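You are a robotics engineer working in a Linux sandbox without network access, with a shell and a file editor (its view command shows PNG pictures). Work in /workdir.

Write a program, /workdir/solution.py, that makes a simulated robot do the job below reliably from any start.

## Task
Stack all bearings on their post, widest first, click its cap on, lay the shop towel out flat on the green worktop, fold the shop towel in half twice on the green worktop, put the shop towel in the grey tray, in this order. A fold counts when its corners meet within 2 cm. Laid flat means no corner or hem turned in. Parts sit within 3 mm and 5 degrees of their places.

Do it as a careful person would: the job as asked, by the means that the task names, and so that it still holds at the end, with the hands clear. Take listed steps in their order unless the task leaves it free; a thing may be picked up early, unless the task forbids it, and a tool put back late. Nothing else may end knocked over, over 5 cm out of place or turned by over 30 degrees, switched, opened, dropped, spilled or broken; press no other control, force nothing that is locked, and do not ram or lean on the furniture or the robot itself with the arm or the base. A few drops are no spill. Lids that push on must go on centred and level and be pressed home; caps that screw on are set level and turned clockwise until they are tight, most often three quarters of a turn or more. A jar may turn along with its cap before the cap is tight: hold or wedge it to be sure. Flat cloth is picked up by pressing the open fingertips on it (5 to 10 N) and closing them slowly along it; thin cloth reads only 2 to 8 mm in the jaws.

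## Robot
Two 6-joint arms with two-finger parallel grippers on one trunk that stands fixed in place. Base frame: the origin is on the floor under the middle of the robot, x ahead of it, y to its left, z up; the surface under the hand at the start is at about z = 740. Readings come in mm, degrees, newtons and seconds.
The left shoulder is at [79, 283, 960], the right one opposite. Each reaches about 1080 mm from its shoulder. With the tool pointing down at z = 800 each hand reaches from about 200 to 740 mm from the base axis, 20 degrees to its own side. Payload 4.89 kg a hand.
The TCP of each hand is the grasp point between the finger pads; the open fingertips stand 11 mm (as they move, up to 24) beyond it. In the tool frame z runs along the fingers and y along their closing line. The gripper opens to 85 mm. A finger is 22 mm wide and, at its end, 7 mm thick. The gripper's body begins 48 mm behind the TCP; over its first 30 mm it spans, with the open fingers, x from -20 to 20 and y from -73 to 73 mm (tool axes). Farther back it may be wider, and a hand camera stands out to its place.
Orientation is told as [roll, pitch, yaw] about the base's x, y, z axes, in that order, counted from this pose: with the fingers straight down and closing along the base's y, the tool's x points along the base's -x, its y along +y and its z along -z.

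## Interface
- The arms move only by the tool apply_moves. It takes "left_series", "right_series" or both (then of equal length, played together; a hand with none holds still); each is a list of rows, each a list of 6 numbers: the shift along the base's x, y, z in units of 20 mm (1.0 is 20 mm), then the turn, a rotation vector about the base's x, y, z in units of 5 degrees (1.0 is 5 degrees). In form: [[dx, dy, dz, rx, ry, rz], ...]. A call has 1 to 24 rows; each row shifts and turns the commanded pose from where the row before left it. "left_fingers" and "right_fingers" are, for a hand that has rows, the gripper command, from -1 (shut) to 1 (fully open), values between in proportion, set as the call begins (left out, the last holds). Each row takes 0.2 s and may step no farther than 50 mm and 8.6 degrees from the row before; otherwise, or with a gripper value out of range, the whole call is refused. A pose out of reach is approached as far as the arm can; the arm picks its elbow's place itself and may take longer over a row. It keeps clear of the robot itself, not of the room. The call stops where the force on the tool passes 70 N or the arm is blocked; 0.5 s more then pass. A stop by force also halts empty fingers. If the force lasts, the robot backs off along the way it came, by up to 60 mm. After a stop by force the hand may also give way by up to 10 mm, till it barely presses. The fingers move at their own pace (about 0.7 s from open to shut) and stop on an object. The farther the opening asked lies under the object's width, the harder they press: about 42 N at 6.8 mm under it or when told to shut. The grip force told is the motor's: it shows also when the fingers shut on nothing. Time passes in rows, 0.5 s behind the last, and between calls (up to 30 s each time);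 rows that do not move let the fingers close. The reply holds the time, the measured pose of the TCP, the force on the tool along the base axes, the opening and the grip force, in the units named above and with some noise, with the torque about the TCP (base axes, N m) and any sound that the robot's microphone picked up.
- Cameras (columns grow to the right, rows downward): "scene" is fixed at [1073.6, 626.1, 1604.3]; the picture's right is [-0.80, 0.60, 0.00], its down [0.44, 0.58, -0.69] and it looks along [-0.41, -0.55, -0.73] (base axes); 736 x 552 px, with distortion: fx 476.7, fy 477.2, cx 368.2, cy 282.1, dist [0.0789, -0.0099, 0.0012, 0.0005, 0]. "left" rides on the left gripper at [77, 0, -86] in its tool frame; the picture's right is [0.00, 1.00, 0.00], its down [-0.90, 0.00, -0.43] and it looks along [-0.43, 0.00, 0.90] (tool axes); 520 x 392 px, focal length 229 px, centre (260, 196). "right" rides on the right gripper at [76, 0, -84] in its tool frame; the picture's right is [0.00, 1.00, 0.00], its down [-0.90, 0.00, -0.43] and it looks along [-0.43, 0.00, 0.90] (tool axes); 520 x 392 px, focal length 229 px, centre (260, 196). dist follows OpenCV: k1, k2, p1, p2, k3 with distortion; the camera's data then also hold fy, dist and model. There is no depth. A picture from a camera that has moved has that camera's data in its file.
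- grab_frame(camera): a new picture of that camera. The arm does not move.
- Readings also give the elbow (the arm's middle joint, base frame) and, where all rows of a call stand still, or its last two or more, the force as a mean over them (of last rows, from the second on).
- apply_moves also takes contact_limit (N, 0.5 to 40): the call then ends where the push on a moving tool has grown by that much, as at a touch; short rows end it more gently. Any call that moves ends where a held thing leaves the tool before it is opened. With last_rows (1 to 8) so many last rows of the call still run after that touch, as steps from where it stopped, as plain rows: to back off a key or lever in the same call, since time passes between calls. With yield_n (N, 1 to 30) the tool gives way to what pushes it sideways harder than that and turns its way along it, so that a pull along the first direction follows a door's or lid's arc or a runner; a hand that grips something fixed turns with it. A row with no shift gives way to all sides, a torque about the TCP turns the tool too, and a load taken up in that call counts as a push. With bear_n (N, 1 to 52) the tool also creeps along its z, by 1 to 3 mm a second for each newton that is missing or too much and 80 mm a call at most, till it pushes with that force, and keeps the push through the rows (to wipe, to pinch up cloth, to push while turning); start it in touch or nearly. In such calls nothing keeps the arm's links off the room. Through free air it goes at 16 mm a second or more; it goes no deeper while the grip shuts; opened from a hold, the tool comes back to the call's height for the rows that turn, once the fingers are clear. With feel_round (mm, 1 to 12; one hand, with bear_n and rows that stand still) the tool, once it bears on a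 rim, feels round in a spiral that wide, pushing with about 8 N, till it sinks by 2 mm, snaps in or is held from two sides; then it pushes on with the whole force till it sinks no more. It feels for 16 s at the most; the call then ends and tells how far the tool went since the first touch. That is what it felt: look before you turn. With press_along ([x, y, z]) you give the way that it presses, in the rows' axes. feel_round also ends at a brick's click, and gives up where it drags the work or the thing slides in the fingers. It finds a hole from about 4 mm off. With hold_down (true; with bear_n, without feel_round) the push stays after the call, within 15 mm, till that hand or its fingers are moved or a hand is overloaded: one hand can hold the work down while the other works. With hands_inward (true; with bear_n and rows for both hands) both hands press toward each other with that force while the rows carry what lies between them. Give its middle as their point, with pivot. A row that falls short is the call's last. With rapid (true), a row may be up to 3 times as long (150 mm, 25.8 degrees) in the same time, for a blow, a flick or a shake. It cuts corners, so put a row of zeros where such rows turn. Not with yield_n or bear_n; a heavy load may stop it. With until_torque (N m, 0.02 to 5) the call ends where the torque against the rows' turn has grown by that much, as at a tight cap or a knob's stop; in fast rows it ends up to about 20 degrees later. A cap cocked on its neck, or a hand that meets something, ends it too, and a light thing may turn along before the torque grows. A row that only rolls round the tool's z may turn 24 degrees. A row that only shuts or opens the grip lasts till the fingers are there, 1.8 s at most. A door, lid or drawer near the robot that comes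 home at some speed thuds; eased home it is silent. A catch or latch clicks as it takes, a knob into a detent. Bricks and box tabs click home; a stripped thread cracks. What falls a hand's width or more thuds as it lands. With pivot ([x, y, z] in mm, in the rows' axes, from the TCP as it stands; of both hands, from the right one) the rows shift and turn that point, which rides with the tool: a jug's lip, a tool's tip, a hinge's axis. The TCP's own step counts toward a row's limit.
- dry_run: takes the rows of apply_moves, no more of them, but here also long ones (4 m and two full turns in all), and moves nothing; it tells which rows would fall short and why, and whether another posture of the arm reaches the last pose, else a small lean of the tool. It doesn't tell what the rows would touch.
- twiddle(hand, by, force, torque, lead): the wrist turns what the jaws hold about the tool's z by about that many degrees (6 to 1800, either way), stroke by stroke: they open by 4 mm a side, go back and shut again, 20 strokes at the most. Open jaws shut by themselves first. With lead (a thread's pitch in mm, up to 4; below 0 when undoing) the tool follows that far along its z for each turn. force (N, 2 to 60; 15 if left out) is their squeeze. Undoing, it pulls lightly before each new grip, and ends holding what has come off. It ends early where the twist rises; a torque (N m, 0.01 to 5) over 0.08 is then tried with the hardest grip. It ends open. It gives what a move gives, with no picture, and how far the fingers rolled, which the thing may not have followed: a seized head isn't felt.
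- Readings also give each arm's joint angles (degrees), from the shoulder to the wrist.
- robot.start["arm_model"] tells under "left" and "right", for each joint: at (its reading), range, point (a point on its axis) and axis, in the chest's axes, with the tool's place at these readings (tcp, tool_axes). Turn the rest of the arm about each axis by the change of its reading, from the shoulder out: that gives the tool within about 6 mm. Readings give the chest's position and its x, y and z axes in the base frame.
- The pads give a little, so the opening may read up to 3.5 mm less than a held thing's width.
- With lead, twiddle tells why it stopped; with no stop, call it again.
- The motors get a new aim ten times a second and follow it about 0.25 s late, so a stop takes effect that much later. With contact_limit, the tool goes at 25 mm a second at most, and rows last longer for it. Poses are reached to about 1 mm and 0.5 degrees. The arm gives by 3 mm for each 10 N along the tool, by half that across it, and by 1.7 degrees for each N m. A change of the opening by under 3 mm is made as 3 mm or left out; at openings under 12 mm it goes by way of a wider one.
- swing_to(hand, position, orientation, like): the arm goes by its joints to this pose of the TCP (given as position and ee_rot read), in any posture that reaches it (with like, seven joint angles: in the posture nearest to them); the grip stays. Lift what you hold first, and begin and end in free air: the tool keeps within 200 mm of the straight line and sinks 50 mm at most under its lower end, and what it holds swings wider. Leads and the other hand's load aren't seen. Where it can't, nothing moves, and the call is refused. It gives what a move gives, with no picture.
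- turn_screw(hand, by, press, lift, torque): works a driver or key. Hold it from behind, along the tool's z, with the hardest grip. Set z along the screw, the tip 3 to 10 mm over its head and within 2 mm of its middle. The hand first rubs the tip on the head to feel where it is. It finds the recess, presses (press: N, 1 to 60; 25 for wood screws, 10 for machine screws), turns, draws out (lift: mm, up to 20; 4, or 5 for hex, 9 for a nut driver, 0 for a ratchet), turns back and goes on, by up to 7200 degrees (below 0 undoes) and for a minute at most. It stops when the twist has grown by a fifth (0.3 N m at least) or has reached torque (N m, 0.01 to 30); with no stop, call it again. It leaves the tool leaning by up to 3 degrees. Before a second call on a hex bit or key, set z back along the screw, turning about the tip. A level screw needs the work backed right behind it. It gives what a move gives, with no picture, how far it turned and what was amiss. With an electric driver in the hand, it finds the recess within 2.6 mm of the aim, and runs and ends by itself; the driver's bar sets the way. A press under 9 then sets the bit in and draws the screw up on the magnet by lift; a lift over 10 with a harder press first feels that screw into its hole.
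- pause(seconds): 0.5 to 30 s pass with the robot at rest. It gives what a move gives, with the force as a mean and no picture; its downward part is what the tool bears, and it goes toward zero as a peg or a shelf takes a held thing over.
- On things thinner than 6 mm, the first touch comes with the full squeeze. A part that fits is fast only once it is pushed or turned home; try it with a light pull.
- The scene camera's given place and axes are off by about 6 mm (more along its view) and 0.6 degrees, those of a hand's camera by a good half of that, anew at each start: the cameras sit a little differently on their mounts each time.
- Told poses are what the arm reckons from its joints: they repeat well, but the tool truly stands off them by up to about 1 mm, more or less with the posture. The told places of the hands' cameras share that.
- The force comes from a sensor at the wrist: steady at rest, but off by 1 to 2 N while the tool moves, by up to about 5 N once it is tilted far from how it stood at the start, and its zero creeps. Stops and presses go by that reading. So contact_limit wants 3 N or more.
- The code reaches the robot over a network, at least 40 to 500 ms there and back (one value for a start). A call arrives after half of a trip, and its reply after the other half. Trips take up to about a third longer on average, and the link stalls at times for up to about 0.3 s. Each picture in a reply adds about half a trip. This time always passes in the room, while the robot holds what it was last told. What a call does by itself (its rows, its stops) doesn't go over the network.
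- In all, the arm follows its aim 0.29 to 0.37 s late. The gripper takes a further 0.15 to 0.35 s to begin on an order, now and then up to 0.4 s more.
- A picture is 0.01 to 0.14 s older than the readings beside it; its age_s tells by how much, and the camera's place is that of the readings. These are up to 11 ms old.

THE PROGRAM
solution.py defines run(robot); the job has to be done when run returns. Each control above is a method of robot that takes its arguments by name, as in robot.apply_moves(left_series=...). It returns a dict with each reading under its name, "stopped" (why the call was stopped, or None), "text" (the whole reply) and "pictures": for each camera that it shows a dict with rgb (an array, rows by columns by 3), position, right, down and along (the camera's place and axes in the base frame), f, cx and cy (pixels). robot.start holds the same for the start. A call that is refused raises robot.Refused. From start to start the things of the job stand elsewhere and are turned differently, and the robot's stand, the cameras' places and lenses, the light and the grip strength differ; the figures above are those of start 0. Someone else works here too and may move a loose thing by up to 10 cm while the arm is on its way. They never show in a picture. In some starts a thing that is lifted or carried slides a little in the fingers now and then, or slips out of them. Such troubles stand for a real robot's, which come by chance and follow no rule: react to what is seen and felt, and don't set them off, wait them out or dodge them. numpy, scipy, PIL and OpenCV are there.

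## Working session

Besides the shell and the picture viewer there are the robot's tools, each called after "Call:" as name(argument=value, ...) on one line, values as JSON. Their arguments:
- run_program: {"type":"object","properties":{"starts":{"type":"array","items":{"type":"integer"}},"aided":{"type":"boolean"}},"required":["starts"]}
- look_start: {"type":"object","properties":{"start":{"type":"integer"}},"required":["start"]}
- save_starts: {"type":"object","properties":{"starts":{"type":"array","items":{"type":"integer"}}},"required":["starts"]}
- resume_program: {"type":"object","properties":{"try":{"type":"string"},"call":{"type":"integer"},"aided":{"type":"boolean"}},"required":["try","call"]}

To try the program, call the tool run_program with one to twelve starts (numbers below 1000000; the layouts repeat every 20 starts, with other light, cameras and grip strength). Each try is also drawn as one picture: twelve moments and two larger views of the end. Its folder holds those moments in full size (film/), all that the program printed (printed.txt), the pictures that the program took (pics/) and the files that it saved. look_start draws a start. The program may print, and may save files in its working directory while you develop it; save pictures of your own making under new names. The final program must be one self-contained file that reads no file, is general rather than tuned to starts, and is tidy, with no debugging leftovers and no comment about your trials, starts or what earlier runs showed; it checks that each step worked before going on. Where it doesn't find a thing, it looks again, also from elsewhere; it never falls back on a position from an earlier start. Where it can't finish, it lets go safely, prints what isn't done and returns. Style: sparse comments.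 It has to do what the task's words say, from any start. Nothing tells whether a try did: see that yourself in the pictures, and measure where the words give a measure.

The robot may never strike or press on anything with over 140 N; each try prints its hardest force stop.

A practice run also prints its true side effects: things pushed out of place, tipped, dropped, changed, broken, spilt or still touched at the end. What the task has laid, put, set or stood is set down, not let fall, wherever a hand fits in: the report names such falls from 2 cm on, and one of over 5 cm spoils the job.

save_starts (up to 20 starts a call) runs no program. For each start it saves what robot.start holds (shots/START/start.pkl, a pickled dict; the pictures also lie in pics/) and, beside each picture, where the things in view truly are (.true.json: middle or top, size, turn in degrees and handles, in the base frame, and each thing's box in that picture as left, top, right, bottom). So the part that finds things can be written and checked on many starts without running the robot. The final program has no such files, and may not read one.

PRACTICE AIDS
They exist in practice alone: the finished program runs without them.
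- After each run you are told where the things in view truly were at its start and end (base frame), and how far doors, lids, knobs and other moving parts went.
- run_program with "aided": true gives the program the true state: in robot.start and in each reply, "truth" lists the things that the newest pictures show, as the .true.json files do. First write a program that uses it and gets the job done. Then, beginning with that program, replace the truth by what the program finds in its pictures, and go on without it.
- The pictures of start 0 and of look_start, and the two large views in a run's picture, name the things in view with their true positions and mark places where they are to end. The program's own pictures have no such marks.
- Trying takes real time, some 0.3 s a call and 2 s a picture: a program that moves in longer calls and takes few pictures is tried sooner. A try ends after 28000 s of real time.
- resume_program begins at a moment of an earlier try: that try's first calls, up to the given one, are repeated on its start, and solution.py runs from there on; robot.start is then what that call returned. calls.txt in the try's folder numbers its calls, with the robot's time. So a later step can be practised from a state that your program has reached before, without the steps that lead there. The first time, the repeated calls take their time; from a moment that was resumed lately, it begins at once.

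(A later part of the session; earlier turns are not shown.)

Call:
run_program(starts=[75,76,77,78,79,80,81,82,83,84,85,86], aided=true)

```text
start 75: the program ran to its end; ended at 356 s after 170 calls; force stops 0; side effects: none; picture: runs/036_start75/film.png
truly, at the start (base frame, mm): white-sealed bearing middle [638.0, 195.0, 755.0], turned 85.0 degrees; black-sealed bearing middle [513.0, 76.0, 756.0], turned -38.0 degrees; blue-sealed bearing middle [546.0, 250.0, 752.0], turned -113.0 degrees; red-sealed bearing middle [656.0, 62.0, 755.0], turned 72.0 degrees; green-sealed bearing middle [441.0, 192.0, 754.0], turned 151.0 degrees; orange-sealed bearing middle [636.0, 120.0, 754.0], turned -90.0 degrees; brown-sealed bearing middle [576.0, 130.0, 753.0], turned -90.0 degrees; keeper cap middle [339.0, 105.0, 754.0], turned -49.0 degrees; shop towel middle [608.0, -220.0, 760.0], its own corners [[592.0, -190.0, 741.0], [500.0, -257.0, 747.0], [664.0, -311.0, 743.0], [720.0, -120.0, 741.0]], 26% lying open; green worktop top [697.0, -260.0, 740.0], turned -90.0 degrees; grey tray top [523.0, -551.0, 744.0], turned -77.0 degrees; bearing post middle [423.0, 90.0, 804.0], turned -90.0 degrees; bearing board middle [508.0, 130.0, 744.0], turned -90.0 degrees
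truly, at the end (base frame, mm): white-sealed bearing middle [638.0, 195.0, 755.0], turned 85.0 degrees; black-sealed bearing middle [513.0, 76.0, 756.0], turned -38.0 degrees; blue-sealed bearing middle [546.0, 250.0, 752.0], turned -113.0 degrees; red-sealed bearing middle [656.0, 62.0, 755.0], turned 72.0 degrees; green-sealed bearing middle [441.0, 192.0, 754.0], turned 151.0 degrees; orange-sealed bearing middle [636.0, 120.0, 754.0], turned -90.0 degrees; brown-sealed bearing middle [576.0, 130.0, 753.0], turned -90.0 degrees; keeper cap middle [339.0, 105.0, 754.0], turned -49.0 degrees; shop towel middle [643.0, -200.0, 742.0], its own corners [[807.0, -11.0, 773.0], [470.0, -45.0, 741.0], [483.0, -393.0, 741.0], [794.0, -352.0, 757.0]], 90% lying open; green worktop top [697.0, -260.0, 740.0], turned -90.0 degrees; grey tray top [523.0, -551.0, 744.0], turned -77.0 degrees; blue t-shirt middle [795.0, -622.0, 784.0], its own corners (two of the hem, then the upper outer ends) [[701.0, -630.0, 743.0], [805.0, -604.0, 742.0], [714.0, -748.0, 752.0], [726.0, -563.0, 741.0]], the middle of its top edge [904.0, -654.0, 744.0], 12% lying open; bearing board middle [508.0, 130.0, 744.0], turned -90.0 degrees; grey tray middle [523.0, -551.0, 757.0], turned -77.0 degrees; bearing post middle [423.0, 90.0, 804.0], turned -90.0 degrees

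start 76: the program ran to its end; ended at 352 s after 266 calls; force stops 0; side effects: none; picture: runs/036_start76/film.png
truly, at the start (base frame, mm): white-sealed bearing middle [622.0, 348.0, 755.0], turned -20.0 degrees; black-sealed bearing middle [574.0, 215.0, 756.0], turned -18.0 degrees; blue-sealed bearing middle [527.0, 352.0, 756.0], turned -138.0 degrees; red-sealed bearing middle [684.0, 196.0, 755.0], turned 12.0 degrees; green-sealed bearing middle [392.0, 306.0, 752.0], turned -8.0 degrees; orange-sealed bearing middle [686.0, 270.0, 754.0], turned -90.0 degrees; brown-sealed bearing middle [626.0, 280.0, 753.0], turned -90.0 degrees; keeper cap middle [416.0, 356.0, 758.0], turned 14.0 degrees; shop towel middle [653.0, -65.0, 761.0], its own corners [[623.0, -74.0, 741.0], [595.0, -176.0, 745.0], [728.0, -124.0, 741.0], [730.0, 77.0, 741.0]], 24% lying open; green worktop top [747.0, -110.0, 740.0], turned -90.0 degrees; grey tray top [588.0, -474.0, 744.0], turned -89.0 degrees; bearing board middle [558.0, 280.0, 744.0], turned -90.0 degrees; bearing post middle [473.0, 240.0, 804.0], turned -90.0 degrees
truly, at the end (base frame, mm): white-sealed bearing middle [622.0, 348.0, 755.0], turned -20.0 degrees; black-sealed bearing middle [574.0, 215.0, 756.0], turned -18.0 degrees; blue-sealed bearing middle [527.0, 352.0, 756.0], turned -138.0 degrees; red-sealed bearing middle [684.0, 196.0, 755.0], turned 12.0 degrees; green-sealed bearing middle [392.0, 306.0, 752.0], turned -8.0 degrees; orange-sealed bearing middle [686.0, 270.0, 754.0], turned -90.0 degrees; brown-sealed bearing middle [626.0, 280.0, 753.0], turned -90.0 degrees; keeper cap middle [416.0, 356.0, 758.0], turned 14.0 degrees; shop towel middle [588.0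, -474.0, 747.0], its own corners [[654.0, -354.0, 752.0], [657.0, -354.0, 745.0], [650.0, -366.0, 753.0], [646.0, -357.0, 759.0]], 27% lying open; green worktop top [747.0, -110.0, 740.0], turned -90.0 degrees; grey tray top [588.0, -474.0, 744.0], turned -89.0 degrees; blue t-shirt middle [845.0, -473.0, 784.0], its own corners (two of the hem, then the upper outer ends) [[751.0, -480.0, 743.0], [855.0, -454.0, 742.0], [764.0, -598.0, 752.0], [776.0, -414.0, 741.0]], the middle of its top edge [954.0, -504.0, 744.0], 12% lying open; grey tray middle [588.0, -474.0, 757.0], turned -89.0 degrees; bearing post middle [473.0, 240.0, 804.0], turned -90.0 degrees; bearing board middle [558.0, 280.0, 744.0], turned -90.0 degrees

start 77: the program ran to its end; ended at 592 s after 388 calls; force stops 0; side effects: none; picture: runs/036_start77/film.png
truly, at the start (base frame, mm): white-sealed bearing middle [591.0, 167.0, 755.0], turned 127.0 degrees; black-sealed bearing middle [461.0, 118.0, 756.0], turned -153.0 degrees; blue-sealed bearing middle [487.0, 222.0, 756.0], turned -14.0 degrees; red-sealed bearing middle [580.0, 58.0, 755.0], turned -90.0 degrees; green-sealed bearing middle [382.0, 170.0, 754.0], turned 148.0 degrees; orange-sealed bearing middle [524.0, 50.0, 754.0], turned -73.0 degrees; brown-sealed bearing middle [448.0, 49.0, 753.0], turned 92.0 degrees; keeper cap middle [305.0, 231.0, 758.0], turned 76.0 degrees; shop towel middle [539.0, -252.0, 759.0], its own corners [[508.0, -239.0, 741.0], [444.0, -332.0, 746.0], [589.0, -308.0, 741.0], [655.0, -112.0, 741.0]], 29% lying open; green worktop top [647.0, -260.0, 740.0], turned -90.0 degrees; grey tray top [453.0, -546.0, 744.0], turned -76.0 degrees; new copper coil middle [608.0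, 610.0, 759.0], turned -90.0 degrees; red scrap tray middle [728.0, 580.0, 757.0], turned -90.0 degrees; bearing post middle [373.0, 90.0, 804.0], turned -90.0 degrees; bearing board middle [458.0, 130.0, 744.0], turned -90.0 degrees
truly, at the end (base frame, mm): white-sealed bearing middle [591.0, 167.0, 755.0], turned 127.0 degrees; black-sealed bearing middle [461.0, 118.0, 756.0], turned -153.0 degrees; blue-sealed bearing middle [487.0, 222.0, 756.0], turned -14.0 degrees; red-sealed bearing middle [580.0, 58.0, 755.0], turned -90.0 degrees; green-sealed bearing middle [382.0, 170.0, 754.0], turned 148.0 degrees; orange-sealed bearing middle [524.0, 50.0, 754.0], turned -73.0 degrees; brown-sealed bearing middle [448.0, 49.0, 753.0], turned 92.0 degrees; keeper cap middle [305.0, 231.0, 758.0], turned 76.0 degrees; shop towel middle [444.0, -536.0, 749.0], its own corners [[506.0, -426.0, 746.0], [468.0, -407.0, 757.0], [464.0, -409.0, 757.0], [494.0, -418.0, 756.0]], 27% lying open; green worktop top [647.0, -260.0, 740.0], turned -90.0 degrees; grey tray top [453.0, -546.0, 744.0], turned -76.0 degrees; blue t-shirt middle [745.0, -622.0, 784.0], its own corners (two of the hem, then the upper outer ends) [[651.0, -630.0, 743.0], [755.0, -604.0, 742.0], [664.0, -748.0, 752.0], [676.0, -563.0, 741.0]], the middle of its top edge [854.0, -654.0, 744.0], 12% lying open; new copper coil middle [608.0, 610.0, 759.0], turned -90.0 degrees; grey tray middle [453.0, -546.0, 757.0], turned -76.0 degrees; wing nut middle [668.0, 747.0, 867.0], turned -90.0 degrees; red scrap tray middle [728.0, 580.0, 757.0], turned -90.0 degrees

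start 78: the program ran to its end; ended at 565 s after 384 calls; force stops 0; side effects: none; picture: runs/036_start78/film.png
truly, at the start (base frame, mm): white-sealed bearing middle [566.0, 263.0, 755.0], turned 170.0 degrees; black-sealed bearing middle [464.0, 87.0, 756.0], turned -26.0 degrees; blue-sealed bearing middle [316.0, 292.0, 754.0], turned 75.0 degrees; red-sealed bearing middle [556.0, 111.0, 755.0], turned -67.0 degrees; green-sealed bearing middle [244.0, 284.0, 752.0], turned -154.0 degrees; orange-sealed bearing middle [536.0, 170.0, 754.0], turned -90.0 degrees; brown-sealed bearing middle [434.0, 174.0, 753.0], turned -69.0 degrees; keeper cap middle [377.0, 61.0, 749.0], turned 2.0 degrees; shop towel middle [496.0, -235.0, 761.0], its own corners [[473.0, -200.0, 741.0], [391.0, -275.0, 743.0], [514.0, -350.0, 750.0], [615.0, -136.0, 741.0]], 25% lying open; green worktop top [597.0, -210.0, 740.0], turned -90.0 degrees; grey tray top [400.0, -506.0, 744.0], turned -80.0 degrees; bearing board middle [408.0, 180.0, 744.0], turned -90.0 degrees; bearing post middle [323.0, 140.0, 804.0], turned -90.0 degrees; new copper coil middle [558.0, 660.0, 759.0], turned -90.0 degrees
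truly, at the end (base frame, mm): white-sealed bearing middle [566.0, 263.0, 755.0], turned 170.0 degrees; black-sealed bearing middle [464.0, 87.0, 756.0], turned -26.0 degrees; blue-sealed bearing middle [316.0, 292.0, 754.0], turned 75.0 degrees; red-sealed bearing middle [556.0, 111.0, 755.0], turned -67.0 degrees; green-sealed bearing middle [244.0, 284.0, 752.0], turned -154.0 degrees; orange-sealed bearing middle [536.0, 170.0, 754.0], turned -90.0 degrees; brown-sealed bearing middle [434.0, 174.0, 753.0], turned -69.0 degrees; keeper cap middle [377.0, 61.0, 749.0], turned 2.0 degrees; shop towel middle [387.0, -495.0, 748.0], its own corners [[436.0, -375.0, 752.0], [423.0, -369.0, 752.0], [421.0, -371.0, 752.0], [445.0, -378.0, 753.0]], 26% lying open; green worktop top [597.0, -210.0, 740.0], turned -90.0 degrees; grey tray top [400.0, -506.0, 744.0], turned -80.0 degrees; blue t-shirt middle [695.0, -572.0, 784.0], its own corners (two of the hem, then the upper outer ends) [[601.0, -580.0, 743.0], [705.0, -554.0, 742.0], [614.0, -698.0, 752.0], [626.0, -513.0, 741.0]], the middle of its top edge [804.0, -604.0, 744.0], 12% lying open; new copper coil middle [558.0, 660.0, 759.0], turned -90.0 degrees; grey tray middle [400.0, -506.0, 757.0], turned -80.0 degrees; wing nut middle [618.0, 797.0, 867.0], turned -90.0 degrees; red scrap tray middle [678.0, 630.0, 757.0], turned -90.0 degrees

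start 79: the program ran to its end; ended at 407 s after 208 calls; force stops 0; side effects: none; picture: runs/036_start79/film.png
truly, at the start (base frame, mm): white-sealed bearing middle [770.0, 272.0, 754.0], turned 75.0 degrees; black-sealed bearing middle [625.0, 71.0, 756.0], turned 171.0 degrees; blue-sealed bearing middle [654.0, 268.0, 756.0], turned -57.0 degrees; red-sealed bearing middle [732.0, 143.0, 755.0], turned -52.0 degrees; green-sealed bearing middle [455.0, 270.0, 754.0], turned -76.0 degrees; orange-sealed bearing middle [597.0, 149.0, 754.0], turned -111.0 degrees; brown-sealed bearing middle [676.0, 180.0, 753.0], turned -90.0 degrees; keeper cap middle [510.0, 300.0, 752.0], turned -2.0 degrees; shop towel middle [708.0, -167.0, 761.0], its own corners [[679.0, -157.0, 741.0], [593.0, -209.0, 741.0], [754.0, -246.0, 741.0], [829.0, -64.0, 741.0]], 28% lying open; green worktop top [797.0, -210.0, 740.0], turned -90.0 degrees; grey tray top [594.0, -512.0, 744.0], turned -93.0 degrees; bearing board middle [608.0, 180.0, 744.0], turned -90.0 degrees; new copper coil middle [758.0, 660.0, 759.0], turned -90.0 degrees; bearing post middle [523.0, 140.0, 804.0], turned -90.0 degrees; red scrap tray middle [878.0, 630.0, 757.0], turned -90.0 degrees
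truly, at the end (base frame, mm): white-sealed bearing middle [770.0, 273.0, 754.0], turned 75.0 degrees; red-sealed bearing middle [732.0, 143.0, 755.0], turned -52.0 degrees; green-sealed bearing middle [455.0, 270.0, 754.0], turned -76.0 degrees; shop towel middle [646.0, -169.0, 742.0], its own corners [[826.0, 33.0, 754.0], [842.0, -321.0, 741.0], [465.0, -370.0, 756.0], [476.0, -11.0, 756.0]], 96% lying open; green worktop top [797.0, -210.0, 740.0], turned -90.0 degrees; grey tray top [594.0, -512.0, 744.0], turned -93.0 degrees; blue t-shirt middle [895.0, -573.0, 784.0], its own corners (two of the hem, then the upper outer ends) [[801.0, -580.0, 743.0], [905.0, -554.0, 742.0], [814.0, -698.0, 752.0], [826.0, -513.0, 741.0]], the middle of its top edge [1004.0, -604.0, 744.0], 12% lying open; bearing board middle [608.0, 180.0, 744.0], turned -90.0 degrees; grey tray middle [594.0, -512.0, 757.0], turned -93.0 degrees; bearing post middle [523.0, 140.0, 804.0], turned -90.0 degrees

start 80: the program ran to its end; ended at 442 s after 265 calls; force stops 0; side effects: none; picture: runs/036_start80/film.png
truly, at the start (base frame, mm): white-sealed bearing middle [726.0, 240.0, 755.0], turned -90.0 degrees; black-sealed bearing middle [644.0, 118.0, 756.0], turned -90.0 degrees; blue-sealed bearing middle [611.0, 220.0, 756.0], turned -28.0 degrees; red-sealed bearing middle [723.0, 87.0, 755.0], turned 39.0 degrees; green-sealed bearing middle [612.0, 293.0, 752.0], turned -130.0 degrees; orange-sealed bearing middle [736.0, 170.0, 754.0], turned -90.0 degrees; brown-sealed bearing middle [676.0, 180.0, 753.0], turned -90.0 degrees; keeper cap middle [478.0, 225.0, 758.0], turned 77.0 degrees; shop towel middle [712.0, -206.0, 761.0], its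 own corners [[684.0, -205.0, 741.0], [627.0, -290.0, 759.0], [769.0, -255.0, 741.0], [806.0, -76.0, 744.0]], 25% lying open; green worktop top [797.0, -210.0, 740.0], turned -90.0 degrees; grey tray top [603.0, -550.0, 744.0], turned -84.0 degrees; new copper coil middle [758.0, 660.0, 759.0], turned -90.0 degrees; bearing board middle [608.0, 180.0, 744.0], turned -90.0 degrees
truly, at the end (base frame, mm): white-sealed bearing middle [726.0, 240.0, 755.0], turned -90.0 degrees; black-sealed bearing middle [644.0, 118.0, 756.0], turned -90.0 degrees; blue-sealed bearing middle [611.0, 220.0, 756.0], turned -28.0 degrees; red-sealed bearing middle [723.0, 87.0, 755.0], turned 39.0 degrees; green-sealed bearing middle [612.0, 293.0, 752.0], turned -130.0 degrees; orange-sealed bearing middle [736.0, 170.0, 754.0], turned -90.0 degrees; brown-sealed bearing middle [676.0, 180.0, 753.0], turned -90.0 degrees; keeper cap middle [478.0, 225.0, 758.0], turned 77.0 degrees; shop towel middle [593.0, -554.0, 749.0], its own corners [[667.0, -438.0, 750.0], [650.0, -446.0, 759.0], [643.0, -430.0, 745.0], [639.0, -433.0, 747.0]], 26% lying open; green worktop top [797.0, -210.0, 740.0], turned -90.0 degrees; grey tray top [603.0, -550.0, 744.0], turned -84.0 degrees; blue t-shirt middle [895.0, -573.0, 784.0], its own corners (two of the hem, then the upper outer ends) [[801.0, -580.0, 743.0], [905.0, -554.0, 742.0], [814.0, -698.0, 752.0], [826.0, -513.0, 741.0]], the middle of its top edge [1004.0, -604.0, 744.0], 12% lying open; grey tray middle [603.0, -550.0, 757.0], turned -84.0 degrees; bearing post middle [523.0, 140.0, 804.0], turned -90.0 degrees

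start 81: the program ran to its end; ended at 615 s after 416 calls; force stops 0; side effects: none; picture: runs/036_start81/film.png
truly, at the start (base frame, mm): white-sealed bearing middle [695.0, 232.0, 755.0], turned -102.0 degrees; black-sealed bearing middle [604.0, 28.0, 756.0], turned -74.0 degrees; blue-sealed bearing middle [526.0, 245.0, 753.0], turned -24.0 degrees; red-sealed bearing middle [559.0, 122.0, 755.0], turned 10.0 degrees; green-sealed bearing middle [500.0, 171.0, 754.0], turned -156.0 degrees; orange-sealed bearing middle [698.0, 89.0, 754.0], turned -36.0 degrees; brown-sealed bearing middle [681.0, 39.0, 753.0], turned -177.0 degrees; keeper cap middle [386.0, 146.0, 749.0], turned 171.0 degrees; shop towel middle [576.0, -219.0, 758.0], its own corners [[554.0, -201.0, 741.0], [458.0, -262.0, 744.0], [622.0, -320.0, 741.0], [694.0, -107.0, 741.0]], 29% lying open; green worktop top [747.0, -260.0, 740.0], turned -90.0 degrees; grey tray top [513.0, -576.0, 744.0], turned -93.0 degrees; bearing post middle [473.0, 90.0, 804.0], turned -90.0 degrees; bearing board middle [558.0, 130.0, 744.0], turned -90.0 degrees; new copper coil middle [708.0, 610.0, 759.0], turned -90.0 degrees
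truly, at the end (base frame, mm): white-sealed bearing middle [695.0, 232.0, 755.0], turned -102.0 degrees; black-sealed bearing middle [604.0, 28.0, 756.0], turned -74.0 degrees; blue-sealed bearing middle [526.0, 245.0, 753.0], turned -24.0 degrees; red-sealed bearing middle [559.0, 122.0, 755.0], turned 10.0 degrees; green-sealed bearing middle [500.0, 171.0, 754.0], turned -156.0 degrees; orange-sealed bearing middle [698.0, 89.0, 754.0], turned -36.0 degrees; brown-sealed bearing middle [681.0, 39.0, 753.0], turned -177.0 degrees; keeper cap middle [386.0, 146.0, 749.0], turned 171.0 degrees; shop towel middle [525.0, -574.0, 747.0], its own corners [[605.0, -468.0, 747.0], [600.0, -466.0, 747.0], [600.0, -470.0, 761.0], [603.0, -471.0, 760.0]], 26% lying open; green worktop top [747.0, -260.0, 740.0], turned -90.0 degrees; grey tray top [513.0, -576.0, 744.0], turned -93.0 degrees; blue t-shirt middle [845.0, -622.0, 784.0], its own corners (two of the hem, then the upper outer ends) [[751.0, -630.0, 743.0], [855.0, -604.0, 742.0], [764.0, -748.0, 752.0], [776.0, -563.0, 741.0]], the middle of its top edge [954.0, -654.0, 744.0], 12% lying open; grey tray middle [513.0, -576.0, 757.0], turned -93.0 degrees; new copper coil middle [708.0, 610.0, 759.0], turned -90.0 degrees

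start 82: the program ran to its end; ended at 186 s after 105 calls; force stops 0; side effects: none; picture: runs/036_start82/film.png
truly, at the start (base frame, mm): white-sealed bearing middle [666.0, 263.0, 755.0], turned 95.0 degrees; black-sealed bearing middle [561.0, 139.0, 756.0], turned 62.0 degrees; blue-sealed bearing middle [547.0, 315.0, 756.0], turned -107.0 degrees; red-sealed bearing middle [592.0, 227.0, 755.0], turned -4.0 degrees; green-sealed bearing middle [442.0, 344.0, 751.0], turned 29.0 degrees; orange-sealed bearing middle [511.0, 231.0, 754.0], turned 171.0 degrees; brown-sealed bearing middle [349.0, 197.0, 753.0], turned -15.0 degrees; keeper cap middle [469.0, 111.0, 749.0], turned 68.0 degrees; shop towel middle [592.0, -116.0, 762.0], its own corners [[568.0, -95.0, 741.0], [487.0, -162.0, 748.0], [619.0, -210.0, 741.0], [732.0, -49.0, 744.0]], 25% lying open; green worktop top [697.0, -160.0, 740.0], turned -90.0 degrees; grey tray top [513.0, -452.0, 744.0], turned -98.0 degrees; bearing board middle [508.0, 230.0, 744.0], turned -90.0 degrees; new copper coil middle [658.0, 710.0, 759.0], turned -90.0 degrees; bearing post middle [423.0, 190.0, 804.0], turned -90.0 degrees; red scrap tray middle [778.0, 680.0, 757.0], turned -90.0 degrees
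truly, at the end (base frame, mm): white-sealed bearing middle [666.0, 263.0, 755.0], turned 95.0 degrees; black-sealed bearing middle [561.0, 139.0, 756.0], turned 62.0 degrees; blue-sealed bearing middle [547.0, 315.0, 756.0], turned -107.0 degrees; red-sealed bearing middle [592.0, 227.0, 755.0], turned -4.0 degrees; green-sealed bearing middle [442.0, 344.0, 751.0], turned 29.0 degrees; orange-sealed bearing middle [511.0, 231.0, 754.0], turned 171.0 degrees; brown-sealed bearing middle [349.0, 197.0, 753.0], turned -15.0 degrees; keeper cap middle [469.0, 111.0, 749.0], turned 68.0 degrees; shop towel middle [644.0, -125.0, 743.0], its own corners [[826.0, 66.0, 754.0], [825.0, -216.0, 741.0], [487.0, -274.0, 741.0], [444.0, 44.0, 752.0]], 84% lying open; green worktop top [697.0, -160.0, 740.0], turned -90.0 degrees; grey tray top [514.0, -453.0, 744.0], turned -98.0 degrees; blue t-shirt middle [795.0, -522.0, 784.0], its own corners (two of the hem, then the upper outer ends) [[701.0, -530.0, 743.0], [805.0, -504.0, 742.0], [714.0, -648.0, 752.0], [726.0, -463.0, 741.0]], the middle of its top edge [904.0, -554.0, 744.0], 12% lying open; bearing board middle [508.0, 230.0, 744.0], turned -90.0 degrees; grey tray middle [514.0, -453.0, 757.0], turned -98.0 degrees; bearing post middle [423.0, 190.0, 804.0], turned -90.0 degrees

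start 83: the program ran to its end; ended at 500 s after 379 calls; force stops 0; side effects: none; picture: runs/036_start83/film.png
truly, at the start (base frame, mm): white-sealed bearing middle [422.0, 139.0, 755.0], turned -42.0 degrees; black-sealed bearing middle [586.0, 1.0, 756.0], turned -104.0 degrees; blue-sealed bearing middle [593.0, 161.0, 756.0], turned 147.0 degrees; red-sealed bearing middle [698.0, -3.0, 755.0], turned -157.0 degrees; green-sealed bearing middle [510.0, 170.0, 754.0], turned 81.0 degrees; orange-sealed bearing middle [686.0, 70.0, 754.0], turned -90.0 degrees; brown-sealed bearing middle [584.0, 91.0, 753.0], turned -154.0 degrees; keeper cap middle [731.0, 176.0, 749.0], turned -28.0 degrees; shop towel middle [639.0, -328.0, 760.0], its own corners [[608.0, -322.0, 741.0], [528.0, -388.0, 742.0], [689.0, -396.0, 744.0], [767.0, -225.0, 741.0]], 27% lying open; green worktop top [747.0, -310.0, 740.0], turned -90.0 degrees; grey tray top [555.0, -615.0, 744.0], turned -109.0 degrees; new copper coil middle [708.0, 560.0, 759.0], turned -90.0 degrees; bearing board middle [558.0, 80.0, 744.0], turned -90.0 degrees; red scrap tray middle [828.0, 530.0, 757.0], turned -90.0 degrees; bearing post middle [473.0, 40.0, 804.0], turned -90.0 degrees
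truly, at the end (base frame, mm): white-sealed bearing middle [422.0, 139.0, 755.0], turned -42.0 degrees; black-sealed bearing middle [586.0, 1.0, 756.0], turned -104.0 degrees; blue-sealed bearing middle [593.0, 161.0, 756.0], turned 147.0 degrees; red-sealed bearing middle [698.0, -3.0, 755.0], turned -157.0 degrees; green-sealed bearing middle [510.0, 170.0, 754.0], turned 81.0 degrees; orange-sealed bearing middle [686.0, 70.0, 754.0], turned -90.0 degrees; brown-sealed bearing middle [584.0, 91.0, 753.0], turned -154.0 degrees; keeper cap middle [731.0, 176.0, 749.0], turned -28.0 degrees; shop towel middle [574.0, -598.0, 750.0], its own corners [[579.0, -494.0, 761.0], [546.0, -479.0, 772.0], [559.0, -479.0, 768.0], [560.0, -478.0, 767.0]], 26% lying open; green worktop top [747.0, -310.0, 740.0], turned -90.0 degrees; grey tray top [555.0, -615.0, 744.0], turned -109.0 degrees; blue t-shirt middle [845.0, -672.0, 784.0], its own corners (two of the hem, then the upper outer ends) [[751.0, -680.0, 743.0], [855.0, -654.0, 742.0], [764.0, -798.0, 752.0], [776.0, -613.0, 741.0]], the middle of its top edge [954.0, -704.0, 744.0], 12% lying open; grey tray middle [555.0, -615.0, 757.0], turned -109.0 degrees; new copper coil middle [708.0, 560.0, 759.0], turned -90.0 degrees

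start 84: the program ran to its end; ended at 202 s after 115 calls; force stops 0; side effects: none; picture: runs/036_start84/film.png
truly, at the start (base frame, mm): white-sealed bearing middle [707.0, 297.0, 755.0], turned -76.0 degrees; black-sealed bearing middle [612.0, 143.0, 756.0], turned 31.0 degrees; blue-sealed bearing middle [592.0, 292.0, 756.0], turned -90.0 degrees; red-sealed bearing middle [680.0, 158.0, 755.0], turned -90.0 degrees; green-sealed bearing middle [522.0, 330.0, 754.0], turned 2.0 degrees; orange-sealed bearing middle [686.0, 220.0, 754.0], turned -90.0 degrees; brown-sealed bearing middle [599.0, 229.0, 753.0], turned -147.0 degrees; keeper cap middle [474.0, 269.0, 758.0], turned -70.0 degrees; shop towel middle [598.0, -145.0, 760.0], its own corners [[555.0, -148.0, 741.0], [485.0, -186.0, 741.0], [654.0, -265.0, 745.0], [731.0, -59.0, 741.0]], 30% lying open; green worktop top [747.0, -160.0, 740.0], turned -90.0 degrees; grey tray top [536.0, -504.0, 744.0], turned -100.0 degrees; bearing board middle [558.0, 230.0, 744.0], turned -90.0 degrees; bearing post middle [473.0, 190.0, 804.0], turned -90.0 degrees
truly, at the end (base frame, mm): white-sealed bearing middle [707.0, 297.0, 755.0], turned -76.0 degrees; black-sealed bearing middle [612.0, 143.0, 756.0], turned 31.0 degrees; blue-sealed bearing middle [592.0, 292.0, 756.0], turned -90.0 degrees; red-sealed bearing middle [680.0, 158.0, 755.0], turned -90.0 degrees; green-sealed bearing middle [522.0, 330.0, 754.0], turned 2.0 degrees; orange-sealed bearing middle [686.0, 220.0, 754.0], turned -90.0 degrees; brown-sealed bearing middle [599.0, 229.0, 753.0], turned -147.0 degrees; keeper cap middle [474.0, 269.0, 758.0], turned -70.0 degrees; shop towel middle [552.0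, -85.0, 744.0], its own corners [[702.0, -168.0, 741.0], [438.0, -293.0, 741.0], [430.0, 102.0, 741.0], [444.0, 94.0, 746.0]], 55% lying open; green worktop top [747.0, -160.0, 740.0], turned -90.0 degrees; bearing post middle [473.0, 190.0, 804.0], turned -90.0 degrees; bearing board middle [558.0, 230.0, 744.0], turned -90.0 degrees

start 85: the program ran to its end; ended at 333 s after 263 calls; force stops 0; side effects: none; picture: runs/036_start85/film.png
truly, at the start (base frame, mm): white-sealed bearing middle [629.0, 293.0, 753.0], turned 16.0 degrees; black-sealed bearing middle [507.0, 121.0, 755.0], turned 37.0 degrees; blue-sealed bearing middle [492.0, 292.0, 756.0], turned -90.0 degrees; red-sealed bearing middle [580.0, 158.0, 755.0], turned -90.0 degrees; green-sealed bearing middle [362.0, 321.0, 754.0], turned -95.0 degrees; orange-sealed bearing middle [586.0, 220.0, 754.0], turned -90.0 degrees; brown-sealed bearing middle [454.0, 211.0, 753.0], turned -85.0 degrees; keeper cap middle [278.0, 225.0, 752.0], turned 87.0 degrees; shop towel middle [543.0, -176.0, 759.0], its own corners [[511.0, -161.0, 741.0], [433.0, -213.0, 746.0], [586.0, -268.0, 741.0], [681.0, -70.0, 741.0]], 28% lying open; green worktop top [647.0, -160.0, 740.0], turned -90.0 degrees; grey tray top [450.0, -506.0, 744.0], turned -116.0 degrees; new copper coil middle [608.0, 710.0, 759.0], turned -90.0 degrees; red scrap tray middle [728.0, 680.0, 757.0], turned -90.0 degrees; bearing post middle [373.0, 190.0, 804.0], turned -90.0 degrees; wing nut middle [668.0, 847.0, 867.0], turned -90.0 degrees; bearing board middle [458.0, 230.0, 744.0], turned -90.0 degrees
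truly, at the end (base frame, mm): white-sealed bearing middle [629.0, 293.0, 753.0], turned 16.0 degrees; black-sealed bearing middle [507.0, 121.0, 755.0], turned 37.0 degrees; blue-sealed bearing middle [492.0, 292.0, 756.0], turned -90.0 degrees; red-sealed bearing middle [580.0, 158.0, 755.0], turned -90.0 degrees; green-sealed bearing middle [362.0, 321.0, 754.0], turned -95.0 degrees; orange-sealed bearing middle [586.0, 220.0, 754.0], turned -90.0 degrees; brown-sealed bearing middle [454.0, 211.0, 753.0], turned -85.0 degrees; keeper cap middle [278.0, 225.0, 752.0], turned 87.0 degrees; shop towel middle [453.0, -505.0, 748.0], its own corners [[428.0, -369.0, 747.0], [427.0, -368.0, 745.0], [524.0, -504.0, 753.0], [431.0, -373.0, 760.0]], 26% lying open; green worktop top [647.0, -160.0, 740.0], turned -90.0 degrees; grey tray top [450.0, -506.0, 744.0], turned -116.0 degrees; blue t-shirt middle [745.0, -522.0, 784.0], its own corners (two of the hem, then the upper outer ends) [[651.0, -530.0, 743.0], [755.0, -504.0, 742.0], [664.0, -648.0, 752.0], [676.0, -463.0, 741.0]], the middle of its top edge [854.0, -554.0, 744.0], 12% lying open; grey tray middle [450.0, -506.0, 757.0], turned -116.0 degrees; bearing board middle [458.0, 230.0, 744.0], turned -90.0 degrees; bearing post middle [373.0, 190.0, 804.0], turned -90.0 degrees; new copper coil middle [608.0, 710.0, 759.0], turned -90.0 degrees

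start 86: the program ran to its end; ended at 378 s after 276 calls; force stops 0; side effects: none; picture: runs/036_start86/film.png
truly, at the start (base frame, mm): white-sealed bearing middle [611.0, 190.0, 755.0], turned -114.0 degrees; black-sealed bearing middle [462.0, 78.0, 756.0], turned -46.0 degrees; blue-sealed bearing middle [492.0, 192.0, 756.0], turned -90.0 degrees; red-sealed bearing middle [570.0, 30.0, 755.0], turned -85.0 degrees; green-sealed bearing middle [381.0, 216.0, 754.0], turned -147.0 degrees; orange-sealed bearing middle [586.0, 120.0, 754.0], turned -90.0 degrees; brown-sealed bearing middle [538.0, 99.0, 753.0], turned 41.0 degrees; keeper cap middle [310.0, 213.0, 758.0], turned -73.0 degrees; shop towel middle [472.0, -182.0, 759.0], its own corners [[443.0, -185.0, 741.0], [399.0, -282.0, 743.0], [558.0, -237.0, 741.0], [525.0, -34.0, 741.0]], 27% lying open; green worktop top [647.0, -260.0, 740.0], turned -90.0 degrees; grey tray top [465.0, -617.0, 744.0], turned -104.0 degrees; red scrap tray middle [728.0, 580.0, 757.0], turned -90.0 degrees; new copper coil middle [608.0, 610.0, 759.0], turned -90.0 degrees; bearing post middle [373.0, 90.0, 804.0], turned -90.0 degrees; bearing board middle [458.0, 130.0, 744.0], turned -90.0 degrees; rotor housing middle [668.0, 800.0, 833.0], turned -90.0 degrees
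truly, at the end (base frame, mm): white-sealed bearing middle [611.0, 190.0, 755.0], turned -114.0 degrees; black-sealed bearing middle [462.0, 78.0, 756.0], turned -46.0 degrees; blue-sealed bearing middle [492.0, 192.0, 756.0], turned -90.0 degrees; red-sealed bearing middle [570.0, 30.0, 755.0], turned -85.0 degrees; green-sealed bearing middle [381.0, 216.0, 754.0], turned -147.0 degrees; orange-sealed bearing middle [586.0, 120.0, 754.0], turned -90.0 degrees; brown-sealed bearing middle [538.0, 99.0, 753.0], turned 41.0 degrees; keeper cap middle [310.0, 213.0, 758.0], turned -73.0 degrees; shop towel middle [474.0, -621.0, 748.0], its own corners [[578.0, -536.0, 747.0], [580.0, -535.0, 745.0], [560.0, -576.0, 750.0], [570.0, -531.0, 759.0]], 26% lying open; green worktop top [647.0, -260.0, 740.0], turned -90.0 degrees; grey tray top [465.0, -617.0, 744.0], turned -104.0 degrees; blue t-shirt middle [744.0, -623.0, 784.0], its own corners (two of the hem, then the upper outer ends) [[651.0, -630.0, 743.0], [755.0, -604.0, 742.0], [665.0, -749.0, 752.0], [676.0, -563.0, 741.0]], the middle of its top edge [854.0, -654.0, 744.0], 12% lying open; new copper coil middle [608.0, 610.0, 759.0], turned -90.0 degrees; grey tray middle [465.0, -617.0, 757.0], turned -104.0 degrees; wing nut middle [668.0, 747.0, 867.0], turned -90.0 degrees; red scrap tray middle [728.0, 580.0, 757.0], turned -90.0 degrees
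```

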